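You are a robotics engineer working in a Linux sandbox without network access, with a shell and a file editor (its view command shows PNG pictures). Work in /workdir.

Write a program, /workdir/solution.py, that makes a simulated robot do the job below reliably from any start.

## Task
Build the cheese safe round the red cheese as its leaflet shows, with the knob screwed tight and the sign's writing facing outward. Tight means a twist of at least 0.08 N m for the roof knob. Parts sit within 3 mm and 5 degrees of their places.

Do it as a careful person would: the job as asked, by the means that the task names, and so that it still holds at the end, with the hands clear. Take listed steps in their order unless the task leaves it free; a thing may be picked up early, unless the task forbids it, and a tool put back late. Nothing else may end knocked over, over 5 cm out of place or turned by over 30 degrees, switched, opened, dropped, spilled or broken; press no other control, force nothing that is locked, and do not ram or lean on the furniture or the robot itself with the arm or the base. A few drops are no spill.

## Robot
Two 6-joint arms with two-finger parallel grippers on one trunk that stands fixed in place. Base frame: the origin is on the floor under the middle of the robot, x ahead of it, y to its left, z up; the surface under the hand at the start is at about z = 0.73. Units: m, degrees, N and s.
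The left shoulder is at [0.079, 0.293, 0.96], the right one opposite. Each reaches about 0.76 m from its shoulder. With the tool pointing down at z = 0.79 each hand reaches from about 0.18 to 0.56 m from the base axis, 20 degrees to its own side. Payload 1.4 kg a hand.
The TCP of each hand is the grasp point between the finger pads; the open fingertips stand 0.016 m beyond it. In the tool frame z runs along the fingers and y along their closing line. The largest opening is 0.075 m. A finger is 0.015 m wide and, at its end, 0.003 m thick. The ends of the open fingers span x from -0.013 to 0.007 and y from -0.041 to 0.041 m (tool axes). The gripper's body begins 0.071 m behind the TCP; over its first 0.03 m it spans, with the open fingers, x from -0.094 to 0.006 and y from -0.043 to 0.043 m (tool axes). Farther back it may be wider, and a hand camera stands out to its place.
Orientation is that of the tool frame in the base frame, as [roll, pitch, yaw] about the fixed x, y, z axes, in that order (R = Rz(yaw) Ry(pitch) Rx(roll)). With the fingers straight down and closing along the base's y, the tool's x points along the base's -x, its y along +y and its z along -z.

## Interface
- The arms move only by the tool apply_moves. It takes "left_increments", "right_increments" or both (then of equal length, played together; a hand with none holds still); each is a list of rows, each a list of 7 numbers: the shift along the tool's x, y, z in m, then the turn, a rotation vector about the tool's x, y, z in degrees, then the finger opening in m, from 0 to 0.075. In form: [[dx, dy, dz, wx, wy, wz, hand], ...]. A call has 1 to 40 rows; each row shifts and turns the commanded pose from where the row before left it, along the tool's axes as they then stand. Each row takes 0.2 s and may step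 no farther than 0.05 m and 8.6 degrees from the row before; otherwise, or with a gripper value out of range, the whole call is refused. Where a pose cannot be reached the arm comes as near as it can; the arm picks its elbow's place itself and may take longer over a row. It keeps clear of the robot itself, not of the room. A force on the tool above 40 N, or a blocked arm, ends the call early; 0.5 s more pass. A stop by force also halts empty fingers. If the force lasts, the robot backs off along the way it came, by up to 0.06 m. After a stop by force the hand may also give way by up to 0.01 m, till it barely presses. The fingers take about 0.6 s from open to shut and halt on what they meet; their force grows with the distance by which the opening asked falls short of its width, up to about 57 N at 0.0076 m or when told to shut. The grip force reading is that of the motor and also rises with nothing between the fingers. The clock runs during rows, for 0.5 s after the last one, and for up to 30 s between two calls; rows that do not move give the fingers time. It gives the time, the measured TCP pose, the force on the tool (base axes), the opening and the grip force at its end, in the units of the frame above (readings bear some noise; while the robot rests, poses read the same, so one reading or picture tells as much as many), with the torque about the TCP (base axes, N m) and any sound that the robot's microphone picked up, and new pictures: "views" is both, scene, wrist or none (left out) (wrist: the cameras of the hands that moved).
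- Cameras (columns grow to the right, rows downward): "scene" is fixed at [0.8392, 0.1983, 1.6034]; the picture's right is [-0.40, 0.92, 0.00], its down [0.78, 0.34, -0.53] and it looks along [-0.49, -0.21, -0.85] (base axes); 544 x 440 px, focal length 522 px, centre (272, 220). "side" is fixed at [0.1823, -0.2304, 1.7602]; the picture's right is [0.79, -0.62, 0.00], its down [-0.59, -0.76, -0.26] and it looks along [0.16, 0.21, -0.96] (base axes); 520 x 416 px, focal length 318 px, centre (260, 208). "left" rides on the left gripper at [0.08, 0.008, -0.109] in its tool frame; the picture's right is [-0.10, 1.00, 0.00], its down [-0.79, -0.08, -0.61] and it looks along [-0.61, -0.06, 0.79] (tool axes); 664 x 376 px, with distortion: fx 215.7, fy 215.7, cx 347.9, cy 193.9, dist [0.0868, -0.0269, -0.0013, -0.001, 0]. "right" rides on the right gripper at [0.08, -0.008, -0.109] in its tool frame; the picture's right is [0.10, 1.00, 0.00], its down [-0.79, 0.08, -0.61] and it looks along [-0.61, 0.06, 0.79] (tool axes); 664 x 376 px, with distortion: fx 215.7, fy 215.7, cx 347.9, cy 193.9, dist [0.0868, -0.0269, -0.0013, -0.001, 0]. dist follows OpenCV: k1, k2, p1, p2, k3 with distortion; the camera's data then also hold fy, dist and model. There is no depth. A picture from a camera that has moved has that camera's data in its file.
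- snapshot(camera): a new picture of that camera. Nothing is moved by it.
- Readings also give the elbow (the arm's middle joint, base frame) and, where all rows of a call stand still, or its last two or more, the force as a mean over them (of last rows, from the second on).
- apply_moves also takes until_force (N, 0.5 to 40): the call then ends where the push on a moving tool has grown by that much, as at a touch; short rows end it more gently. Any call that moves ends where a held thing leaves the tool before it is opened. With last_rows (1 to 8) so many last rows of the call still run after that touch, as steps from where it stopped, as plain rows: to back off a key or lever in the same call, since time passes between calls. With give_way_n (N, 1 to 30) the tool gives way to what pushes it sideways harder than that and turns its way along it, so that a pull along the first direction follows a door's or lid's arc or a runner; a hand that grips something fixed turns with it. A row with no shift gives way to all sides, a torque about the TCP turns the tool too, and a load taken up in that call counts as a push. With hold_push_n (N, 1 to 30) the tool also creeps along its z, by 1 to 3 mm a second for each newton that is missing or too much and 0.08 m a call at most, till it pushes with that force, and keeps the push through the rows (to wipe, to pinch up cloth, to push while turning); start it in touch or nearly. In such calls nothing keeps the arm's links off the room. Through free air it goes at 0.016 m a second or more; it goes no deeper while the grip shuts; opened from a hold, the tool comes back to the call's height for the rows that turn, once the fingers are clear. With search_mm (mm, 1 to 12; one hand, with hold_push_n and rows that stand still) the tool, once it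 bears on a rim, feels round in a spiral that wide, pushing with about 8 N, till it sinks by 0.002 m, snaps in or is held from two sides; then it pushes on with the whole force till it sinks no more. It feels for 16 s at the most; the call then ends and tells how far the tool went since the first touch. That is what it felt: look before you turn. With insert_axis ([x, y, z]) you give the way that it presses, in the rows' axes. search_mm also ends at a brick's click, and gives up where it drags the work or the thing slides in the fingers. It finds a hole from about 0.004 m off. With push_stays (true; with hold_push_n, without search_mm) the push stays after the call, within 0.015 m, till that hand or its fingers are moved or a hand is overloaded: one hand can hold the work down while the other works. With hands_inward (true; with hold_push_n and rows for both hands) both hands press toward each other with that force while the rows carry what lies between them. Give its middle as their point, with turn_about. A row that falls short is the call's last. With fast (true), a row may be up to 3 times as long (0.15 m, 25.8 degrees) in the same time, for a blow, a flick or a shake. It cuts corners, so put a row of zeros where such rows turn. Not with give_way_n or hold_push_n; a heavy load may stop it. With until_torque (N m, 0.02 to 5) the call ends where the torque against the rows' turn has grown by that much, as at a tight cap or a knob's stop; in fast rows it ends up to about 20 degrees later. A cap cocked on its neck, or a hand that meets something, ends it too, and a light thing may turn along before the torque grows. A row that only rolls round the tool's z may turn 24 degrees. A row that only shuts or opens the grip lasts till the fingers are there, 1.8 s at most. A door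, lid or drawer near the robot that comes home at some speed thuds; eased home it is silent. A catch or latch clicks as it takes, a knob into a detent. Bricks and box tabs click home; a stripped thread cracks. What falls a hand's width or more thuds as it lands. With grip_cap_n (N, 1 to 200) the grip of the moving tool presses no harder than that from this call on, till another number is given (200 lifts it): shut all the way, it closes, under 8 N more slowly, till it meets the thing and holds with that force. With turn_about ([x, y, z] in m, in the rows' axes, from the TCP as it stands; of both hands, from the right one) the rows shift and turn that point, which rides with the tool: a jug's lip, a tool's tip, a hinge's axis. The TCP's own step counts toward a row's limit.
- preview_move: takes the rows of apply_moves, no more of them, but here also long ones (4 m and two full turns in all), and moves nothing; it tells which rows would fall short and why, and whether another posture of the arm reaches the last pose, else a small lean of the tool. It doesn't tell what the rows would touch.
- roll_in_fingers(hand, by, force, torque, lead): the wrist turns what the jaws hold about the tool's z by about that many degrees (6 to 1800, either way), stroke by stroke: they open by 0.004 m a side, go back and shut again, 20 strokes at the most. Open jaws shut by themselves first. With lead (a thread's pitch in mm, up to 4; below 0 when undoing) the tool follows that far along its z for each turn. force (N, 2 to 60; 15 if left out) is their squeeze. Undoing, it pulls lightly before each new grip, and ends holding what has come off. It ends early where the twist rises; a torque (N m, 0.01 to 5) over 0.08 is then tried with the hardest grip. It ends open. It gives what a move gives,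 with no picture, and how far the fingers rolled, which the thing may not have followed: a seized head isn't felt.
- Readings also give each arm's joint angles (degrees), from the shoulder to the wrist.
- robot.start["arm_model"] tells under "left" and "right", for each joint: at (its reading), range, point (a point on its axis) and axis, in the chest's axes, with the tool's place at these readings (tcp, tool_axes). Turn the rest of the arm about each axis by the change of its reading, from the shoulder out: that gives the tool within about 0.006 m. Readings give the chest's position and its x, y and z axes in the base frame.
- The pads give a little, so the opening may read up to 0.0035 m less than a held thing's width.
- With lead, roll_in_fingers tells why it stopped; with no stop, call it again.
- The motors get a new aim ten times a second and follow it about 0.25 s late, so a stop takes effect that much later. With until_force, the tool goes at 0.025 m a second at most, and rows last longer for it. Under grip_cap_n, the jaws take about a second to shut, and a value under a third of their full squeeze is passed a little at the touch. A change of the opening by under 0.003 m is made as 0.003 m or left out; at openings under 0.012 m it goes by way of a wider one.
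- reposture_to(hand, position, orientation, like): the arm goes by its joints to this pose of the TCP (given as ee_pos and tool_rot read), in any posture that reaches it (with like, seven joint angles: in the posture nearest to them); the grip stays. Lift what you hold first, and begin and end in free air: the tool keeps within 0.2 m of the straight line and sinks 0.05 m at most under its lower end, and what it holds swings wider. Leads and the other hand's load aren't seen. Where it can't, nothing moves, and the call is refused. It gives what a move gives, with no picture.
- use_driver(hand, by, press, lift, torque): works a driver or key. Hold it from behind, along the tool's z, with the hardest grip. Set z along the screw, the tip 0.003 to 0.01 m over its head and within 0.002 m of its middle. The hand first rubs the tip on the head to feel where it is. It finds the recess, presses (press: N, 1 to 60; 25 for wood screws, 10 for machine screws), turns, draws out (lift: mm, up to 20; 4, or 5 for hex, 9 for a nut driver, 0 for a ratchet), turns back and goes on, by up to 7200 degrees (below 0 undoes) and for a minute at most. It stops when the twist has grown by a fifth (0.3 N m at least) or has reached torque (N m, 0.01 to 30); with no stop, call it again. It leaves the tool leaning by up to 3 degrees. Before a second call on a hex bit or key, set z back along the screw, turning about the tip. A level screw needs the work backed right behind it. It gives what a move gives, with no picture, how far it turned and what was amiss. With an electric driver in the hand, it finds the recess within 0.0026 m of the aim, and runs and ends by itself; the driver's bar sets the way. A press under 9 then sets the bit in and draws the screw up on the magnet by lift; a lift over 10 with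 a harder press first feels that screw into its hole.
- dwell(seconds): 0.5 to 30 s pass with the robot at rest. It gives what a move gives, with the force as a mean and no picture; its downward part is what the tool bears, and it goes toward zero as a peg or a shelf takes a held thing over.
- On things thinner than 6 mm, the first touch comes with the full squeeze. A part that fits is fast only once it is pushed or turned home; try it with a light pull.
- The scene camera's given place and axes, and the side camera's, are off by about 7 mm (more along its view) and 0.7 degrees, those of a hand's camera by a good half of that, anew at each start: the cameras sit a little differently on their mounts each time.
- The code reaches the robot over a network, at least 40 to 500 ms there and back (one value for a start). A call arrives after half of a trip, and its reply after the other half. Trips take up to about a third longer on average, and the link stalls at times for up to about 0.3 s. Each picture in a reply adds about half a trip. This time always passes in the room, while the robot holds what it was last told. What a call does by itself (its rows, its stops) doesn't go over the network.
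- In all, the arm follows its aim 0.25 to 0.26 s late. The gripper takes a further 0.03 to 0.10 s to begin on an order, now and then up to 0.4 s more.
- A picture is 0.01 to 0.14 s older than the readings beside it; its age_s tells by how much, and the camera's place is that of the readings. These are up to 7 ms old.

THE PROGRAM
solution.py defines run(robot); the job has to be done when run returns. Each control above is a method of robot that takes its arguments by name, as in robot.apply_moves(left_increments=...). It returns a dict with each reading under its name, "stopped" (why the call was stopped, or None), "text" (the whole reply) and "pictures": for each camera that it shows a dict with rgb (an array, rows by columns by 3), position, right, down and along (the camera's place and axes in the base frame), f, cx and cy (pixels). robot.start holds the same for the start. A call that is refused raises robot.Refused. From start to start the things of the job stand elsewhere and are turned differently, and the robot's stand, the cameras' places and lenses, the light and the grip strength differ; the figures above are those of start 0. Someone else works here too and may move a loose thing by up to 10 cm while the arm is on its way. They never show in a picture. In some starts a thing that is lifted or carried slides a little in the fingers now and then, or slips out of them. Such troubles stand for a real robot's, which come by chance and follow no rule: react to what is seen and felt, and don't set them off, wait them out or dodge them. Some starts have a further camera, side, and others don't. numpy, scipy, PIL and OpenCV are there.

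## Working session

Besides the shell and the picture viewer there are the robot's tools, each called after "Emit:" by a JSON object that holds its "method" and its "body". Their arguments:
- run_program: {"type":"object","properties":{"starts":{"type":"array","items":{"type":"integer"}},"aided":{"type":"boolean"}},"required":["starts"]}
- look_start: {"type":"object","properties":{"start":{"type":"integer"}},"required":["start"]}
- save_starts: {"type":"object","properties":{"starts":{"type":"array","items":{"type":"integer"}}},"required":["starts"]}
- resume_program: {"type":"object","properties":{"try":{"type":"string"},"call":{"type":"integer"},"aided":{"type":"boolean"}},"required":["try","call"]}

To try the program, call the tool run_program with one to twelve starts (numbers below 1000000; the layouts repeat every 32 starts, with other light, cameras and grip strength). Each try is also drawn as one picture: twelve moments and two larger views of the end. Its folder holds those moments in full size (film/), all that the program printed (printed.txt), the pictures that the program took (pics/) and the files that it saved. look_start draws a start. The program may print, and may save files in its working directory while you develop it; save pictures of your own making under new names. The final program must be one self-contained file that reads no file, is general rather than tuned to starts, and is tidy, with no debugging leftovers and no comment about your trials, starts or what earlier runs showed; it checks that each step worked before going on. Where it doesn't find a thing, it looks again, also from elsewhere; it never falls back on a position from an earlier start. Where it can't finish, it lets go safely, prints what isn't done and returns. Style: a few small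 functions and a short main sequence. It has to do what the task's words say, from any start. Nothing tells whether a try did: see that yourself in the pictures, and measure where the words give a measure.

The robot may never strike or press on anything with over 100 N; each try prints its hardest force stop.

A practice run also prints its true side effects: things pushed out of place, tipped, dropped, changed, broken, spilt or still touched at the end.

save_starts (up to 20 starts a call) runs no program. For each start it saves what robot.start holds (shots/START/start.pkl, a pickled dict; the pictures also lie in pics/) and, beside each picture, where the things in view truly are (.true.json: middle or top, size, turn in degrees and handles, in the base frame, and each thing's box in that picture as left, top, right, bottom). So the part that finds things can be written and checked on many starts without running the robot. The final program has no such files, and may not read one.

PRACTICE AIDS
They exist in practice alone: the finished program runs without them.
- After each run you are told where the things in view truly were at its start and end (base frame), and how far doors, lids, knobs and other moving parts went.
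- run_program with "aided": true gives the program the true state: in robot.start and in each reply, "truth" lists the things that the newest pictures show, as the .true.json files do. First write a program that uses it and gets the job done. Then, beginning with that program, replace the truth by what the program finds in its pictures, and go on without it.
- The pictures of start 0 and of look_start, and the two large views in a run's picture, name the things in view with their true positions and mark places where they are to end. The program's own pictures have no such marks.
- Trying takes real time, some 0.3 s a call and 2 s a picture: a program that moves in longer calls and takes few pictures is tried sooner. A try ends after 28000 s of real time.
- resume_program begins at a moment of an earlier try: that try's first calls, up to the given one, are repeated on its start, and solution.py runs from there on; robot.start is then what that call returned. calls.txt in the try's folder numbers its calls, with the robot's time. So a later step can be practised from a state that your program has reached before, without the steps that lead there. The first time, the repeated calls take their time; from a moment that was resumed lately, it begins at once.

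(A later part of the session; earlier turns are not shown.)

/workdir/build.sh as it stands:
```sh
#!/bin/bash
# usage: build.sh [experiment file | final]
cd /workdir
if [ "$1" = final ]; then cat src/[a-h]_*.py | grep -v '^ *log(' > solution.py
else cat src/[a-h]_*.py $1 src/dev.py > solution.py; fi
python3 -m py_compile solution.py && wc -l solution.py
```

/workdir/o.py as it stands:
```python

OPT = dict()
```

```bash
cd /workdir && cat src/g_steps.py src/h_main.py
```

```text
# ---------------------------------------------------------------- the steps

STIFF = .18  # N m; well over the thread's own drag and the twist that counts as tight
STROKES = 30


def survey(bench):
    """Finds the board with both cameras, then the loose parts."""
    for arm in bench.arms:
        for x, y, z in ((-140, 170, 230), (-170, 120, 280), (-90, 200, 260), (-180, 220, 200)):
            arm.move(aim((x, 30 + y * arm.sign, z), -15 * arm.sign, 15))
            if bench.find_board(arm):
                break
        else:
            raise Failed('the board is not found')
    for part in (bench.cheese, bench.dish, bench.knob):
        locate(bench, part)


def fit_dish(bench):
    grips = [at(yaw=yaw) @ aim((0, 36 * side, 11), 0, lean) @ at(z=-16)
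             for lean, side, yaw in product(range(5, 41, 10), (-1, 1), ROUND)]
    install(bench, bench.dish, bench.arms[::-1], grips, 4, [at(z=BASE_TOP, yaw=yaw) for yaw in ROUND], 5)


def fit_cheese(bench):
    """Aims between the middles of the ring and of the dish, which has some play in it; at first most closely."""
    bench.cheese.slack = 1.5 + .12 * len(bench.cheese.tried)
    x, y = apply(inv(bench.base.pose), bench.dish.pose[:3, 3])[:2].clip(-2, 2) / 2
    grips = [aim((0, 0, 32), heading, lean) @ at(z=-6) for lean in range(10, 41, 10) for heading in ROUND]
    install(bench, bench.cheese, bench.arms[::-1], grips, 55, [at(x, y, BASE_TOP + 4, yaw) for yaw in ROUND])


def drag(bench):
    """The shift of the base that lets the left arm reach all round it, and leaves room for the hand at its front."""
    arm, way = bench.left, unit(np.array([-.64, .77, 0]))
    origin = arm.board_place() - arm.pivots[0]
    far = origin + apply(bench.base.pose, [PITCH, -PITCH, 0])
    most = max((90 if origin[0] > 450 else 45) - bench.base.pose[:3, 3] @ way, 0)
    enough = (s for s in np.arange(0, most, 5) if norm((far + s * way)[:2]) < 550 or far[0] + s * way[0] < 450)
    return next(enough, most) * way


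def knob_grips():
    return [aim((0, 0, 21.5), heading, lean) @ at(z=-9) for lean in range(-40, 61, 10) for heading in ROUND]


def park_knob(bench):
    """Stands the knob upright where both arms reach it."""
    knob = bench.knob
    seats = [at(x, y, BOARD_TOP, yaw) for x in (-130, -170) for y in (-120, -160) for yaw in ROUND]
    install(bench, knob, bench.nearest(knob), knob_grips(), 31, seats, host=bench.board)


def make_room(bench):
    x, y = apply(inv(at(*drag(bench)) @ bench.base.pose), bench.knob.pose[:3, 3])[:2]
    if tilt(bench.knob.pose) > 20 or max(-x - 20, abs(y)) < 125:
        park_knob(bench)


def pull(arm, hook, shift):
    """Sinks the fingertip into a socket, pulls and lets go. Gives how far the socket came along."""
    way, tip = unit(shift), [0, 0, 14]
    for push in (1, 2, 3, 4):
        arm.play(line(arm.command, arm.pressing(hook, push * DOWN + (push - 1) * way, apply(hook, tip)), 4))
        log('hooked', push, gap(hook, arm.tool())[:3])
        if gap(hook, arm.tool())[2] < 2:
            break
    else:
        raise Failed('the fingertip does not go into the socket')
    force = 8 * way + max(push, 1.5) * DOWN
    pulls = [arm.pressing(T, force, apply(T, tip)) for T in [hook] + line(hook, at(*shift) @ hook, 5)]
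    arm.play(line(arm.command, pulls[0], 4) + pulls[1:])
    moved = at(*(apply(arm.tool(), tip) - apply(hook, tip) - 3 * way)[:2])
    log('moved', moved[:2, 3])
    arm.play(line(arm.command, arm.pressing(moved @ hook), 8))
    arm.slide(raised(arm.aimed(), 30))
    return moved


def draw_base(bench):
    """Draws the base toward the left arm by a fingertip in a socket."""
    arm, base, shift = bench.left, bench.base, drag(bench)
    log('drag', shift)
    if norm(shift) < 15:
        return
    stand_by(bench, bench.right)
    arm.opening = 0
    hooks = [aim((-PITCH, PITCH, BASE_TOP - 6), heading, lean) @ at(1, 0, -16)
             for lean, heading in product(range(5, 40, 5), (-45, -20))]
    hook = base.pose @ best_grip(bench, [arm], base, hooks, [at(*shift) @ base.pose], 0, 25)[1]
    bench.travel(arm, raised(hook, 22))
    close_in(bench, arm, raised(hook, 18))
    moved = pull(arm, hook, shift)
    for part in bench.safe:
        part.pose = moved @ part.pose
    bench.travel(arm, arm.within_reach(base.pose @ aim((0, 30, 150), -30, 15), 8))
    find_safe(bench)
    bench.refit([bench.look(arm)], [bench.dish], flat(1.5, .1))
    log('dish at', (inv(base.pose) @ bench.dish.pose)[:2, 3], off(bench.dish))
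    if norm(drag(bench)) > 25:
        raise Failed('the base did not come along')


def fit_post(bench, k):
    a, b = CORNERS[k]
    seat = at(PITCH * a, PITCH * b, BASE_TOP, np.degrees(np.arctan2(b, a)) + 135)
    grips = [aim((0, 0, z), heading, lean) for z, lean, heading in product((74, 82), range(10, 76, 5), ROUND[::3])]
    install(bench, bench.posts[k], bench.arms, grips, 23, [seat], TENON)


def fit_screen(bench, k):
    seats = [at(yaw=(0, -90, 90, 180)[k]) @ at(PITCH, 0, BASE_TOP, yaw) for yaw in (0, 180)]
    grips = [aim((0, -side * shift, 88), 90 * side, lean)
             for shift, lean, side in product((0, 18, -18), range(10, 71, 5), (-1, 1))]
    install(bench, bench.screens[k], bench.arms, grips, 6, seats, POST_LENGTH)


def fit_roof(bench):
    grips = [aim((0, 0, 20.5), heading, lean) @ at(z=-11) for lean in range(5, 51, 5) for heading in (20, 40, 0)]
    install(bench, bench.roof, bench.arms[::-1], grips, 3.5, [at(z=POST_TOP)], 6.5)


def fit_knob(bench):
    seats = [at(z=POST_TOP + 18, yaw=yaw) for yaw in ROUND]
    try:
        install(bench, bench.knob, bench.nearest(bench.knob), knob_grips(), 31, seats, 7, margin=6)
    except Awkward:
        park_knob(bench)
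        install(bench, bench.knob, bench.nearest(bench.knob), knob_grips(), 31, seats, 7)


def sweep(bench, hub):
    """The arm, the lean and the widest run of headings, clockwise, at which a hand reaches this place."""
    best = None, 0, []
    for lean in range(15, 46, 5):
        for arm in bench.arms:
            run = [h for h in range(126, -127, -7) if arm.ease(aim(hub, h, lean)) > 8]
            run = max(np.split(run, np.flatnonzero(np.diff(run) < -7) + 1), key=len)
            if len(run) > len(best[2]) + 1:
                best = arm, lean, run
    return best


def swing(arm, hub, heading, lean):
    """Swings the open hand round the knob to this heading."""
    now = heading_of(arm.tool())
    headings = np.linspace(now, heading, int(abs(heading - now) / 7.5) + 2)[1:]
    arm.play([arm.pressing(aim(hub, h, lean)) for h in headings])


def stroke(bench, arm, hub, run, lean, look):
    """Grips the knob and turns it through this run of headings. Tells whether a rising twist ended the turn."""
    start = aim(hub, run[0], lean)
    swing(arm, hub, run[0], lean)
    arm.steady()
    if look:
        bench.look(arm)
    if norm(gap(arm.tool(), start)[:3]) > 2:
        arm.correct(start)
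    arm.fingers(0, grip_cap_n=25)
    if abs(arm.width - 31) > 3:
        raise Failed('the fingers missed the knob')
    for headings in np.array_split(run, len(run) // 6 or 1):
        arm.play([arm.pressing(aim(hub, h, lean), 2 * DOWN, hub) for h in headings])
        stiff = arm.reply[arm.side + '_moment'][2] > STIFF
        log('twist', arm.reply[arm.side + '_moment'][2], arm.width)
        if stiff:
            break
    arm.play(line(arm.command, arm.pressing(aim(hub, heading_of(arm.tool()), lean)), 8))
    arm.fingers(52)
    return stiff


def knob_height(bench, arm):
    """How far the knob's foot is above the roof's underside, by the cameras of both hands."""
    arm.steady()
    for view in (bench.look(arm), bench.look(bench.other(arm))):
        bench.refit([view], bench.safe, flat(1, 1))
        bench.refit([view], [bench.knob], spread([.1, .1, 1.5], .1))
    log('stroke knob', (inv(bench.roof.pose) @ bench.knob.pose)[:3, 3], off(bench.knob), show(gap(at(), bench.base.pose)))
    return (inv(bench.roof.pose) @ bench.knob.pose)[2, 3]


def screw_knob(bench):
    """Turns the knob, stroke by stroke, till it is down on the roof and the twist has risen twice running."""
    height, tight = knob_height(bench, bench.left), False
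    hub = apply(bench.roof.pose, [0, 0, 23 + height])
    arm, lean, run = sweep(bench, hub)
    log('grip sweep', arm.side, lean, run[0], run[-1])
    bench.knob.landmark, arm.opening = False, 52
    stand_by(bench, bench.other(arm))
    over = aim(hub, run[len(run) // 2], lean)
    bench.travel(arm, arm.within_reach(raised(over, 35)))
    close_in(bench, arm, over)
    for k in range(STROKES):
        stiff = stroke(bench, arm, hub, run, lean, k % 4 == 0)
        if stiff or k % 4 == 3:
            height = knob_height(bench, arm)
            hub = apply(bench.roof.pose, [0, 0, 23 + height])
        tight = stiff and height < 14 and stroke(bench, arm, hub, run[:5], lean, False)
        if tight:
            break
    swing(arm, hub, run[len(run) // 2], lean)
    let_go(arm)
    if not tight:
        raise Failed('the knob does not come tight')


def fit_sign(bench):
    """Holds the sign by its edges, so that its writing keeps facing the robot; if need be by way of a free rack."""
    sign, seats = bench.sign, [at(-89, 0, 18)]
    edges = [aim((0, 0, 37), 0, lean) @ at(z=-8) for lean in range(45, 66, 5)]
    try:
        install(bench, sign, bench.arms, edges, 51, seats, 16, margin=6)
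    except Awkward:
        faces = [aim((0, 0, 38), heading, lean) for lean in range(20, 71, 5) for heading in (-90, 90)]
        install(bench, sign, bench.arms, faces, 4, [at(-32, 252, 13)], 17, bench.board)
        sign.sunk = 17
        install(bench, sign, bench.arms, edges, 51, seats, 16)


def read_sign(bench):
    """Makes sure that pale writing shows on the sign's outward face."""
    spots = apply(bench.sign.pose, np.mgrid[-3:-2, -20:21, 19:41].reshape(3, -1).T)
    for view in views(bench, bench.sign.pose):
        eye, pixels = view.camera[:3, 3], view.pixels(spots)
        seen = view.shows(pixels) & (cast(bench.all_but(), eye, unit(spots - eye))[0] > norm(spots - eye, axis=1))
        light = sample(view.rgb, pixels[None])[0, seen].sum(1)
        log('read', seen.mean(), seen.any() and np.percentile(light, 92) / np.percentile(light, 30))
        if seen.mean() > .6 and np.percentile(light, 92) > 2 * np.percentile(light, 30):
            return
    raise Failed("the sign's writing is not seen")


def clear_hands(bench):
    for arm in bench.arms:
        with suppress(Failed):
            arm.opening = 75
            bench.travel(arm, arm.within_reach(aim((-140, 30 + 230 * arm.sign, 240), -15 * arm.sign, 15)))


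STEPS = [('looking round', survey), ('dish', fit_dish), ('making room', make_room),
         ('drawing the base near', draw_base), ('cheese', fit_cheese),
         *[('post %d' % (k + 1), fit_post, k) for k in range(4)],
         *[('screen %d' % (k + 1), fit_screen, k) for k in range(4)],
         ('roof', fit_roof), ('knob', fit_knob), ('screwing', screw_knob), ('sign', fit_sign),
         ('writing outward', read_sign)]


def attempt(bench, step, *details):
    """Does a step; after a mishap it frees the hands, looks for the safe and tries again. Tells whether it worked."""
    for tries in range(8):
        try:
            if tries and step is not survey:
                find_safe(bench)
            step(bench, *details)
            return True
        except Failed as trouble:
            print('Trouble: %s.' % trouble)
            log('trouble', trouble)
            free_hands(bench)
    return False


def run(robot):
    bench = Bench(robot)
    for k, (name, step, *details) in enumerate(STEPS):
        if not attempt(bench, step, *details):
            print('Not done: %s.' % ', '.join(name for name, *_ in STEPS[k:]))
            break
    clear_hands(bench)
```

```bash
cd /workdir && cat src/d_arm.py src/b_kit.py
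```

```text
# ---------------------------------------------------------------- arms

class Arm:
    """One arm with a running estimate of its errors: where the board lies from its foot (6), the offsets
    of its joints (6), their play (6), their sag under gravity (6) and the camera's seat on the hand (6)."""

    BOARD, OFFSET, PLAY, SAG, SEAT = [slice(k, k + 6) for k in range(0, 30, 6)]
    STIFFNESS = np.array([80, 80, 80, 10, 10, 10]) * 1000
    BORNE = np.triu(np.tile([0, 12.7, 9.8, 4.4, 3.9, 7.4], (6, 1)))
    PLAY_SIZE = np.radians([.12, .08, .08, .12, .12, .2])
    BALLS, RADII = np.array([[90, 0, -121], [-40, 0, -180], [-32, 0, -48]]), np.array([32, 48, 76])
    TRUNK = np.array([[143, 822, 26], [128, 900, 100]])  # front, middle height and half height of its beam and chest

    def __init__(self, robot, side):
        self.robot, self.side, self.held = robot, side, None
        self.sign = 1 if side == 'left' else -1
        model, used = robot.start['arm_model'][side], [0, 1, 3, 4, 5, 6]
        chest = np.array(robot.start['chest position']) * 1000
        self.zero, self.limits = np.radians(model['at'])[used], np.radians(model['range'])[used]
        self.limits[2, 0] = np.radians(23)
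        self.axes, self.pivots = unit(np.array(model['axis'])[used]), np.array(model['point'])[used] * 1000 + chest
        spins = np.cross(np.eye(3), self.axes[:, None])
        self.screws = np.pad(np.concatenate([spins, -spins @ self.pivots[..., None]], 2), ((0, 0), (0, 1), (0, 0)))
        self.home = pose(Rotation.from_matrix(np.transpose(model['tool_axes'])).as_matrix(),
                         np.array(model['tcp']) * 1000 + chest)
        along = unit(np.array([-.6091, -.0597 * self.sign, .7909]))
        down = unit(np.cross(along, [-.0985 * self.sign, .995, 0]))
        self.mount = pose(np.c_[np.cross(down, along), down, along], [80.1, 8 * self.sign, -109.2])
        self.board = self.site = at(500, -30, 730)
        self.errors = np.zeros(30)
        self.errors[self.SAG] = np.radians([0, .06, .1, .4, .2, 0])
        offsets, sags = np.radians([[1, 1.5, 1.5, 2.5, 2, 3.5], [.001, .03, .05, .2, .15, .001]])
        self.doubt = np.diag(np.r_[spread([60, 80, 6], [1, 1, 5]), offsets, self.PLAY_SIZE, sags,
                                   spread([2.5, 2.5, 5], .25)] ** 2)
        self.q = self.zero
        self.take(robot.start)
        self.command, self.in_step, self.opening = self.reading, True, 75

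    def take(self, reply):
        """Takes in a reply's readings; the play is forgotten as the joints move."""
        self.reply, side = reply, self.side
        self.reading = pose(Rotation.from_euler('xyz', reply[side + '_tool_rot'], degrees=True).as_matrix(),
                            np.array(reply[side + '_ee_pos']) * 1000)
        self.width = reply[side + '_grip_width'] * 1000
        q = self.settle(self.chain, self.reading, np.radians(reply[side + '_joint angles'])[[0, 1, 3, 4, 5, 6]])
        kept = np.ones(30)
        kept[self.PLAY] = .9 * np.exp(-abs(q - self.q) / .2)
        self.errors, self.doubt, self.q = self.errors * kept, self.doubt * np.outer(kept, kept), q
        self.doubt[self.PLAY, self.PLAY] += np.diag((1 - kept[self.PLAY] ** 2) * self.PLAY_SIZE ** 2)
        if self.held:
            self.held.pose = self.tool() @ self.held.grip

    def chain(self, q):
        """The tool's pose at these joint angles, its Jacobian and the joints' places."""
        angles = (q - self.zero)[:, None, None]
        turns = np.eye(4) + np.sin(angles) * self.screws + (1 - np.cos(angles)) * self.screws @ self.screws
        links = np.array(list(accumulate(turns, np.matmul)))
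        axes, pivots = (links[:, :3, :3] @ np.stack([self.axes, self.pivots], -1)).transpose(2, 0, 1)
        T, pivots = links[-1] @ self.home, pivots + links[:, :3, 3]
        return T, np.hstack([cross(axes, T[:3, 3] - pivots), axes]).T, pivots

    def true_chain(self, q, errors=None):
        """As chain, with the errors put in and in the board frame."""
        e = self.errors if errors is None else errors
        T, J, p = self.chain(q)
        middles = np.array([p[0], (p[1] + p[2]) / 2, (p[2] + p[3]) / 2, p[3], p[4], p[5] + 40 * T[:3, 2]])
        levers = (self.BORNE[..., None] * (middles - p[:, None])).sum(1)
        torque = (cross(levers, DOWN / 1000) * J[3:].T).sum(1)
        T, J, p = self.chain(q + e[self.OFFSET] + e[self.PLAY] + e[self.SAG] * torque)
        back = inv(self.board @ twist(e[self.BOARD]))
        return back @ T, (back[:3, :3] @ J.reshape(2, 3, 6)).reshape(6, 6), apply(back, p)

    def settle(self, chain, goal, q):
        """Joint angles near q at which chain gives the goal."""
        scale = spread(1, 300 * 57.3)
        for _ in range(30):
            T, J, _ = chain(q)
            miss, J = gap(T, goal) * scale, J * scale[:, None]
            if abs(miss).max() < .01:
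                return q
            step = np.linalg.solve(J.T @ J + 4 * np.eye(6), J.T @ miss)
            q = q + step * min(1, .4 / abs(step).max())
        raise Failed('the %s arm cannot reach' % self.side)

    def margin(self, q):
        """The least of the joints' margins (degrees) and of the room (mm) between the hand and the trunk."""
        (x, _, z), (front, middle, half) = apply(self.chain(q)[0], self.BALLS).T, self.TRUNK.T[..., None]
        room = np.hypot(np.maximum(x - front, 0), np.maximum(abs(z - middle) - half, 0)) - self.RADII
        return min(np.degrees(np.minimum(q - self.limits[:, 0], self.limits[:, 1] - q).min()), room.min())

    def joints_for(self, goal, margin=0):
        """Joint angles that truly put the tool at the goal, with this margin to spare."""
        to = (self.board @ goal)[:2, 3] - self.pivots[0, :2]
        bearing = -self.sign * np.arctan2(to[1], to[0])
        q = self.settle(self.true_chain, goal, np.r_[bearing, np.radians([35, 80, 45, 90, 0])])
        if self.margin(q) <= margin:
            raise Failed('the %s arm is at its limits' % self.side)
        return q

    def ease(self, goal):
        """The margin at the goal, both as the joints read and as they truly stand; below 0 if out of reach."""
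        try:
            read = self.joints_for(goal)
            return min(self.margin(read), self.margin(self.settle(self.chain, self.site @ goal, read)))
        except Failed:
            return -1

    def within_reach(self, goal, margin=2):
        """The goal, leaned, turned and drawn toward the shoulder as far as needed to reach it, or None."""
        out = unit((goal[:3, 3] - self.shoulder()) * [1, 1, 0])
        way = gap(goal, aim(goal[:3, 3] - 90 * out, np.degrees(np.arctan2(out[1], out[0])), 60))
        eased = (nudged(goal, way * k / 16) for k in range(17))
        return next((T for T in eased if self.ease(T) > margin), None)

    def board_place(self):
        """Where the board lies in the robot's frame, as this arm tells it."""
        probe = aim((490, 200 * self.sign, 780), -25 * self.sign)
        q = self.settle(self.chain, probe, np.radians([25, 35, 80, 45, 90, 0]))
        return self.chain(q)[0][:3, 3] - self.true_chain(q)[0][:3, 3]

    def shoulder(self):
        return self.true_chain(self.q)[2][1]

    def tool(self):
        return self.true_chain(self.q)[0]

    def camera(self, errors=None):
        e = self.errors if errors is None else errors
        return self.true_chain(self.q, e)[0] @ self.mount @ twist(e[self.SEAT])

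    def aimed(self):
        """Where the command would truly put the tool."""
        q = self.settle(self.chain, self.command, self.q)
        return self.true_chain(q - self.bend(q))[0]

    def bend(self, q, force=(0, 0, 0), point=(0, 0, 0)):
        """How far the soft joints must be commanded beyond q to bear the load and to push so at that point."""
        T, J, _ = self.true_chain(q)
        wrench = np.r_[force, np.cross(point - T[:3, 3], force)]
        if self.held:
            lifting = [0, 0, self.held.weight]
            wrench = wrench + np.r_[lifting, np.cross(T[:3, :3] @ self.held.grip[:3, 3], lifting)]
        return J.T @ wrench / self.STIFFNESS

    def shape(self):
        return hand_shape(round(self.width, 1)), self.tool()

    def expect(self, place):
        """How a twist of place(errors) depends on the errors, and that twist's covariance."""
        back = inv(place(self.errors))
        J = slope(lambda e: untwist(back @ place(e)), self.errors, [1e-5] * 30)
        return J, J @ self.doubt @ J.T

    def learn(self, place, seen, information):
        """Kalman step: place(errors) was seen to be this pose."""
        errors, noise = self.errors, inv(information + np.diag(spread(300, 90) ** -2)) + np.diag(spread(.1, .03) ** 2)
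        for _ in range(3):
            J = slope(lambda e: untwist(inv(seen) @ place(e)), errors, [1e-5] * 30)
            gain = self.doubt @ J.T @ inv(J @ self.doubt @ J.T + noise)
            errors = self.errors + gain @ (J @ (errors - self.errors) - untwist(inv(seen) @ place(errors)))
        doubt = self.doubt - gain @ J @ self.doubt
        self.errors, self.doubt = errors, (doubt + doubt.T) / 2
        if self.held:
            self.held.pose = self.tool() @ self.held.grip

    def picture(self):
        self.play([self.command], views='wrist')
        return View(self.reply['pictures'][self.side], self.camera())

    def seat_camera(self, view):
        """Finds from the fingers' outline how the camera sits on the hand."""
        def seat(errors):
            return self.mount @ twist(errors[self.SEAT])
        view.camera = self.camera()
        fit = Fit([view], [self.shape()], [], view.camera, self.expect(seat)[1] + np.diag(spread(.5, .05) ** 2), 3)
        if fit.match > .35:
            self.learn(seat, seat(self.errors) @ inv(twist(fit.twist)), fit.information / 4)
        view.camera = self.camera()

    def play(self, commands, **options):
        """Runs through commanded poses, 0.2 s each."""
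        commands = [T for start, end in zip([self.command] + commands, commands) for T in line(start, end, 45, 8.3)]
        for first in range(0, len(commands), 40):
            rows, command = [], self.command
            for T in commands[first:first + 40]:
                step = untwist(inv(command) @ T)
                shift, turn = step[:3].round(1), np.degrees(step[3:]).round(2)
                rows.append([*(shift / 1000).tolist(), *turn.tolist(), float(self.opening) / 1000])
                command = command @ twist(np.r_[shift, np.radians(turn)])
            try:
                reply = self.robot.apply_moves(**{self.side + '_increments': rows}, **options)
            except self.robot.Refused as refusal:
                raise Failed(refusal) from refusal
            self.command = command
            self.take(reply)
            stop = self.reply['stopped'] or 'out of reach' in self.reply['text'] and 'the %s arm fell short' % self.side
            if stop:
                self.command, self.in_step = self.reading, False
            if self.held and self.width < self.held.width / 2:
                raise Failed('the %s slipped from the fingers' % self.held.name)
            if stop:
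                raise Stopped(stop)

    def ways(self, start, goal):
        """Lists of poses from start to goal: direct, then ever higher, then with the fingers drawn back first."""
        def climb(T, back, height):
            T = T @ at(z=-back)
            rises = np.arange(height - T[2, 3], 10, -30)[::-1]
            return [T] * (back > 0) + [self.within_reach(raised(T, rise)) for rise in rises]
        yield [goal]
        for back, height in product((0, 14, 8), range(100, 310, 30)):
            up, down = climb(start, back, height), climb(goal, back, height)
            if up or down:
                way = up + up[-1:] + down[-1:] + down[::-1]
                yield [T for T in way if T is not None and self.ease(T) > 0] + [goal]

    def route(self, goals, pace):
        """Commanded poses from goal to goal, evenly in the joints, about pace mm apart."""
        commands, q = [], self.settle(self.chain, self.command, self.q)
        for goal in goals:
            end = self.joints_for(goal)
            end = end + self.bend(end)
            way = gap(self.chain(q)[0], self.chain(end)[0])
            turn = np.degrees(max(norm(way[3:]), abs(end - q).max()))
            count = int(max(norm(way[:3]) / pace, turn / min(6, pace / 2))) + 1
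            commands += [self.chain(q + (end - q) * k / count)[0] for k in range(1, count + 1)]
            q = end
        return commands

    def move(self, *goals, pace=25, **options):
        self.play(self.route(goals, pace), **options)

    def slide(self, goal, pace=8, **options):
        """Moves in a straight line."""
        start = self.aimed()
        way = gap(start, goal)
        count = int(norm(way[:3]) / 15) + 1
        self.move(*[nudged(start, way * k / count) for k in range(1, count + 1)], pace=pace, **options)

    def fingers(self, opening, **options):
        self.opening = opening
        self.play([self.command] * 3, **options)

    def shake_out(self, command):
        """Commands that swing ever less round this one, which frees the joints from their friction."""
        q = self.settle(self.chain, command, self.q)
        return [self.chain(q + np.radians([.6, .9, .6, -.7, .8, .8]) * (-.8) ** k)[0] for k in range(8)] + [command]

    def steady(self):
        """Comes to rest in free air, which also tells where the robot's command lies, as is needed after a stop."""
        self.play(self.shake_out(self.command))
        miss = gap(self.command, self.chain(self.q + self.bend(self.q))[0])
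        self.command, self.in_step = nudged(self.command, miss * (.2 if self.in_step else 1)), True

    def correct(self, goal):
        """Takes out, in free air, what is left between the tool and the goal."""
        aim_at = nudged(self.aimed(), gap(self.tool(), goal))
        self.play(self.shake_out(self.route([aim_at], 25)[-1]))

    def pressing(self, goal, force=(0, 0, 0), point=(0, 0, 0)):
        """The command under which the tool stays at the goal while it pushes with this force at that point."""
        q = self.joints_for(goal, -2)
        return self.chain(np.clip(q + self.bend(q, force, point), *(self.limits + np.radians([1, -1])).T))[0]


def line(start, end, pace, turn=None):
    """Poses from start (left out) to end, at most pace mm and turn degrees apart."""
    way = gap(start, end)
    count = int(max(norm(way[:3]) / pace, np.degrees(norm(way[3:])) / (turn or pace / 2.5))) + 1
    return [nudged(start, way * k / count) for k in range(1, count + 1)]

# ---------------------------------------------------------------- the kit

GREEN, WALNUT, PINE, LIME = (92, 130, 92), (128, 85, 65), (200, 150, 90), (215, 210, 195)
CHINA, WAX, SLATE, STEEL = (215, 213, 208), (150, 50, 44), (60, 60, 64), (170, 170, 170)
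TABLE, HOLE, MESH, UNKNOWN = (200, 168, 120), (30, 20, 15), (120, 105, 85), (170., 155., 135.)
GROOVE = (100, 72, 38)

BOARD_TOP, BASE_TOP, POST_LENGTH, TENON, PITCH = 10, 34, 95, 15, 62
POST_TOP = BASE_TOP + POST_LENGTH
CORNERS = [(1, -1), (1, 1), (-1, -1), (-1, 1)]
POST_RACK = [(133, 180), (307, -90), (249, 0), (191, -90)]  # y and turn of each post in its rack on the board

BENCH = [box(-240, 500, -550, 700, -20, 0, TABLE, 'none'), box(-207.4, 116.8, -317.2, 341.7, 0, 10, GREEN),
         block(70.1, 220, 18, 105, 10, 27.8, PINE), block(-101, 252, 86, 65, 10, 30, PINE),
         block(-175, 117, 10, 32, 10, 22, PINE)]
BASE = [box(-101, 80, -80, 80, 10, 34, WALNUT), drum(43.5, 43.5, 34, 39, WALNUT),
        block(-89, 0, 3.2, 27, 33, 34.05, HOLE, 'top'),
        *[block(PITCH * a, PITCH * b, 7.5, 7.5, 33, 34.05, HOLE, 'top') for a, b in CORNERS]]
DISH = [drum(36.5, 38, 0, 20, CHINA), drum(33.8, 33.8, 19, 20.05, (125, 123, 120), edges='top')]
CHEESE = [drum(28, 28, 6, 35, WAX, edges='outline'), drum(23, 28, 0, 6, WAX, edges='none'),
          drum(28, 23, 35, 41, WAX, edges='top')]
POST = [box(-12, 6, -12, 6, 0, 95, PINE), box(6, 12, -12, -4.2, 0, 95, PINE), box(-12, -4.2, 6, 12, 0, 95, PINE),
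        box(4.2, 12, 4.2, 12, 0, 95, PINE), drum(4, 4, 95, 101.5, PINE, -1, -1), block(0, 0, 7, 7, -15, 0, PINE),
        box(6, 11.7, -4.2, 4.2, 0, 94, GROOVE, 'none'), box(-4.2, 4.2, 6, 11.7, 0, 94, GROOVE, 'none')]
SCREEN = [block(0, 0, 3.5, 55, 80.5, 94, LIME), block(0, 0, 3.5, 55, 0, 13.5, LIME),
          block(0, -48.2, 3.5, 6.8, 13.5, 80.5, LIME), block(0, 48.2, 3.5, 6.8, 13.5, 80.5, LIME),
          block(0, 0, .4, 42, 13, 81, MESH, 'none')]
ROOF = [block(0, 0, 80, 80, 0, 12, WALNUT), drum(2.5, 2.5, 12, 25, STEEL),
        *[drum(4.8, 4.8, 11, 12.05, HOLE, 63 * a, 63 * b, 'top') for a, b in CORNERS]]
KNOB = [drum(9, 9.5, 0, 17, PINE), drum(16, 16, 17, 26, PINE), drum(16, 12, 26, 30, PINE)]
SIGN = [block(0, 0, 2.5, 26, 0, 46, SLATE)]

# Sections of a finger in the tool frame: z, back x, front x, inner y, outer y.
FINGER = [(16, -4.2, 5.2, 0, 2.6), (9, -12.1, 5.6, 0, 4), (-9.4, -27.6, 5.1, .5, 7.3),
          (-51.9, -65.4, 6, 3.3, 23.9), (-63, -70, 7.5, 1.8, 23.7)]
PALM = [box(-94, 8, -50, 50, -101, -60, SLATE, 'none'), drum(32, 32, -230, -101, SLATE, -44, 0, 'none'),
        box(77, 100, -19, 19, -131, -108, SLATE, 'none'), box(-20, 80, -12, 12, -128, -116, SLATE, 'none')]


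@lru_cache(None)
def hand_shape(opening):
    solids = list(PALM)
    for side in (-1, 1):
        cuts = [[(x, side * (opening / 2 + y), z) for x, y in zip((x0, x1, x1, x0), (y0, y0, y1, y1))]
                for z, x0, x1, y0, y1 in FINGER]
        solids += [Solid(a, b, SLATE) for a, b in zip(cuts, cuts[1:])]
    return solids


class Part:
    """A thing on the bench. While held, pose follows the hand by grip; a landmark helps to locate the cameras.

    weight and squeeze are in N. rests are the ways in which it can lie, and wobble is how far (degrees) off them.
    source is the pose from which it was last taken, sunk how deep it stood in a holder there, goal where it was
    to go, slack how far it may sit off its seat, and beside the shift from the seat that puts it on the rim.
    tried lists the arms and tool poses that were set to take it.
    """

    def __init__(self, name, solids, place=None, weight=0, squeeze=200, rests=(at(),), wobble=2, sunk=0, slack=3.5,
                 beside=(-7, 0)):
        self.name, self.solids, self.pose, self.weight, self.squeeze = name, solids, place, weight, squeeze
        self.rests, self.wobble, self.sunk, self.slack, self.beside = rests, wobble, sunk, slack, beside
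        self.landmark, self.source, self.goal, self.grip, self.width = place is not None, place, None, None, None
        self.tried = []
        self.corners = np.vstack([solid.corners for solid in solids])
        self.middle = (self.corners.min(0) + self.corners.max(0)) / 2

    def resting(self, turn, x, y, z):
        """Its pose, turned like this, with its middle over x, y and its lowest point at z."""
        return at(*[x, y] - apply(turn, self.middle)[:2], z - apply(turn, self.corners)[:, 2].min()) @ turn
```

```bash
cd /workdir && diff -r src src_v12; cat x3.py; cat sm.sh
```

```text
diff -r src/dev.py src_v12/dev.py
88,90d87
< def told(part, T):
<     was, part.pose = part.pose, T; r = (T[:3, 3], tilt(T), off(part)); part.pose = was
<     return r
100,102d96
<     elif OPT.get('fresh'):
<         bench = Bench(_Start(0))
<         for a in bench.arms: a.robot = robot; a.take(robot.start); a.command, a.in_step = a.reading, False
diff -r src/e_bench.py src_v12/e_bench.py
104c104
<     def supports(self, part, x, y, reach=12):
---
>     def supports(self, part, x, y):
107c107
<         drops = [cast(scene, np.array([x + d, y + d, 500]), DOWN[None])[0][0] for d in (-reach, reach)]
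---
>         drops = [cast(scene, np.array([x + d, y + d, 500]), DOWN[None])[0][0] for d in (-12, 12)]
110,116c110,111
<     def borne(self, part, T):
<         """Tells whether the part, at this pose, would stand on something and neither float nor cut into it."""
<         foot = apply(T, part.corners)[:, 2].min() + part.sunk
<         return any(abs(foot - z) < 7 for z in self.supports(part, *apply(T, part.middle)[:2], 2))
< 
<     def guesses(self, part, x, y):
<         """The poses in which the part may lie at this place."""
---
>     def guesses(self, view, part):
>         """Poses in which the part may lie where the picture shows its colour, each with a bonus."""
118,121c113,116
<         return [part.resting(turn, x, y, z) for z in self.supports(part, x, y) for turn in turns]
< 
<     def search(self, views, part, hints):
<         """Searches pictures for a part, at these poses and where the first shows its colour. Gives its pose or None.
---
>         for spot, strength in self.patches(view, part):
>             for z in self.supports(part, *spot[:2]):
>                 for turn in turns:
>                     yield part.resting(turn, *spot[:2], z), strength - .04 * (tilt(turn) > 0)
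123,125c118,120
<         A part that has tipped over offers more poses to fit by chance, but matches less well where it does lie so.
<         """
<         found, others = [], self.all_but(part)
---
>     def search(self, view, part, hints):
>         """Searches the picture for a part, at these poses and wherever its colour shows. Tells whether it was found."""
>         best, most, others = None, .8, self.all_but(part)
127c122
<         guesses = [(T, bonus) for spot, bonus in self.patches(views[0], part) for T in self.guesses(part, *spot[:2])]
---
>         guesses = list(self.guesses(view, part))
131,136c126,132
<             fit = Fit(views, [(part.solids, guess)], others, at(*apply(guess, part.middle)), doubt, 2)
<             merit, over = fit.support / (fit.count + 12) + bonus, .06 * (tilt(guess) > 30)
<             if merit > .8 + over:
<                 found.append((merit + over + .1 * self.borne(part, fit.move @ guess), fit.move @ guess))
<         log('search', part.name, 'merit %.2f' % max([.8] + [m for m, _ in found]), bool(found) and told(part, max(found, key=lambda pair: pair[0])[1]))
<         return max(found, key=lambda pair: pair[0])[1] if found else None
---
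>             fit = Fit([view], [(part.solids, guess)], others, at(*apply(guess, part.middle)), doubt, 2)
>             merit = fit.support / (fit.count + 12) + bonus
>             if merit > most:
>                 best, most = fit.move @ guess, merit
>         part.pose = best
>         log('search', part.name, 'merit %.2f' % most, best is not None and (best[:3, 3], tilt(best), off(part)))
>         return best is not None
diff -r src/f_hands.py src_v12/f_hands.py
41,44c41
<     """Finds a part where it was last seen, taken from or taken to, or anywhere else.
< 
<     If it was seen from afar, or may have tipped over, a second picture from above has to bear this out.
<     """
---
>     """Finds a part where it was last seen, taken from or taken to, or anywhere else, and sees it from close by."""
49c46
<     part.landmark = False
---
>     part.pose, part.landmark = None, False
51,57c48,50
<         found = bench.search([view], part, hints)
<         if found is not None and (len(part.rests) > 1 or norm(gap(view.camera, found)[:3]) > 370):
<             part.pose, (x, y, _) = found, apply(found, part.middle)
<             above = look_down(bench, bench.nearest(part)[0], x, y)
<             found = bench.search([above, view], part, [found, *bench.guesses(part, x, y)])
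<         part.pose = last if found is None else found
<         if found is not None:
---
>         if bench.search(view, part, hints) and norm(gap(view.camera, part.pose)[:3]) > 370:
>             bench.search(look_down(bench, bench.nearest(part)[0], *part.pose[:2, 3]), part, [part.pose])
>         if part.pose is not None:
58a52
>     part.pose = last

OPT = dict(fresh=True)
def setup_built(bench):
    base = at(-63, 70)
    bench.base.pose = base
    def put(p, T): p.pose = base @ T; p.landmark = True; bench.safe.append(p)
    put(bench.dish, at(z=34)); put(bench.cheese, at(z=38)); put(bench.roof, at(z=POST_TOP))
    for k, (a, b) in enumerate(CORNERS):
        put(bench.posts[k], at(PITCH * a, PITCH * b, BASE_TOP, np.degrees(np.arctan2(b, a)) + 135))
        put(bench.screens[k], at(yaw=(0, -90, 90, 180)[k]) @ at(PITCH, 0, BASE_TOP))
    for arm in bench.arms:
        arm.opening = 75
        arm.steady()
        lift(arm, 30)
    for arm in bench.arms:
        for x, y, z in ((-140, 170, 260), (-170, 120, 280), (-90, 200, 260), (-180, 220, 230)):
            arm.move(aim((x, 30 + y * arm.sign, z), -15 * arm.sign, 15))
            if bench.find_board(arm): break
    find_safe(bench)
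    for arm in bench.arms:
        look_down(bench, arm, -100, 30 + 150 * arm.sign)
    locate(bench, bench.knob)
    for arm in bench.arms: stand_by(bench, arm)
OPT['steps'] = [('setup', setup_built), ('knob', fit_knob)]
OPT['last'] = None
#!/bin/bash
# sm.sh run : one line per step
d=$(ls -d /workdir/runs/$1 /workdir/runs/$1* 2>/dev/null | head -1)
python3 - $d <<'P'
import sys,re
out='';hops=0
def r(s): return re.sub(r' +',' ',re.sub(r'(\.\d)\d+',r'\1',s)).replace('true-believed','tb').replace('[ ','[')
for l in open(sys.argv[1]+'/dev.log'):
    m=re.match(r'\[(\d+)\] (.*)',l)
    if not m: continue
    c,t=m[1],m[2].strip()
    if t.startswith('hop '): hops+=1; continue
    if hops and t.startswith(('pressed','settled','trouble','=====')): out+=' h%d'%hops; hops=0
    if t.startswith('rim '): out+=' R'+t[4:]; continue
    if t.startswith('tried '): out+=' '+'%.0f'%float(t.split()[1]); continue
    if t.startswith('twist '): out+=' %.0f'%(100*float(t.split()[1])); continue
    if t.startswith('====='): out+='\n%s@%s'%(t[6:].split(' call')[0],c)
    elif t.startswith('pressed'): out+=' p%s'%r(t).split('[')[1].split()[2]
    elif t.startswith('settled'):
        v=r(t); g=v.split('[')[1].split(']')[0].split(); out+=' s%s(%s)'%(v.split()[2],' '.join(g[:3]))+(' tb'+v.split('tb ')[1].split(' yaw')[0]+'t'+v.split()[-1] if 'tb ' in v else '')
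    elif t.startswith('trouble'): out+=' !!@%s %s;'%(c,t[8:60])
    elif t.startswith('stroke stop'): out+=' STOP'+r(t)[11:45]
    elif t.startswith('stroke knob'): out+=' k'+r(t).split('[')[1].split(']')[0].split()[2]
    elif t.startswith('stroke'): out+=' '+r(t).split('[')[2].split(']')[0].split()[-1].replace('0.','.')
    elif t.startswith('travel') and 'spare 0.0' not in t: out+=' T'+t.split()[3]
    elif t.startswith('follow') and abs(float(r(t).split('[')[1].split()[2]))>2.5: out+=' F%s:%s'%(t.split()[1],r(t).split('[')[1].split()[2])
print(out[1:])
P
```

```bash
cd /workdir && export OMP_NUM_THREADS=1 && ./build.sh o.py && python3 -m pyflakes solution.py 2>/dev/null | head; rm -rf src_v13 && cp -r src src_v13; df -h /workdir | tail -1
```

```text
1623 solution.py
/dev/vda        252G   16G   66G  20% /
```

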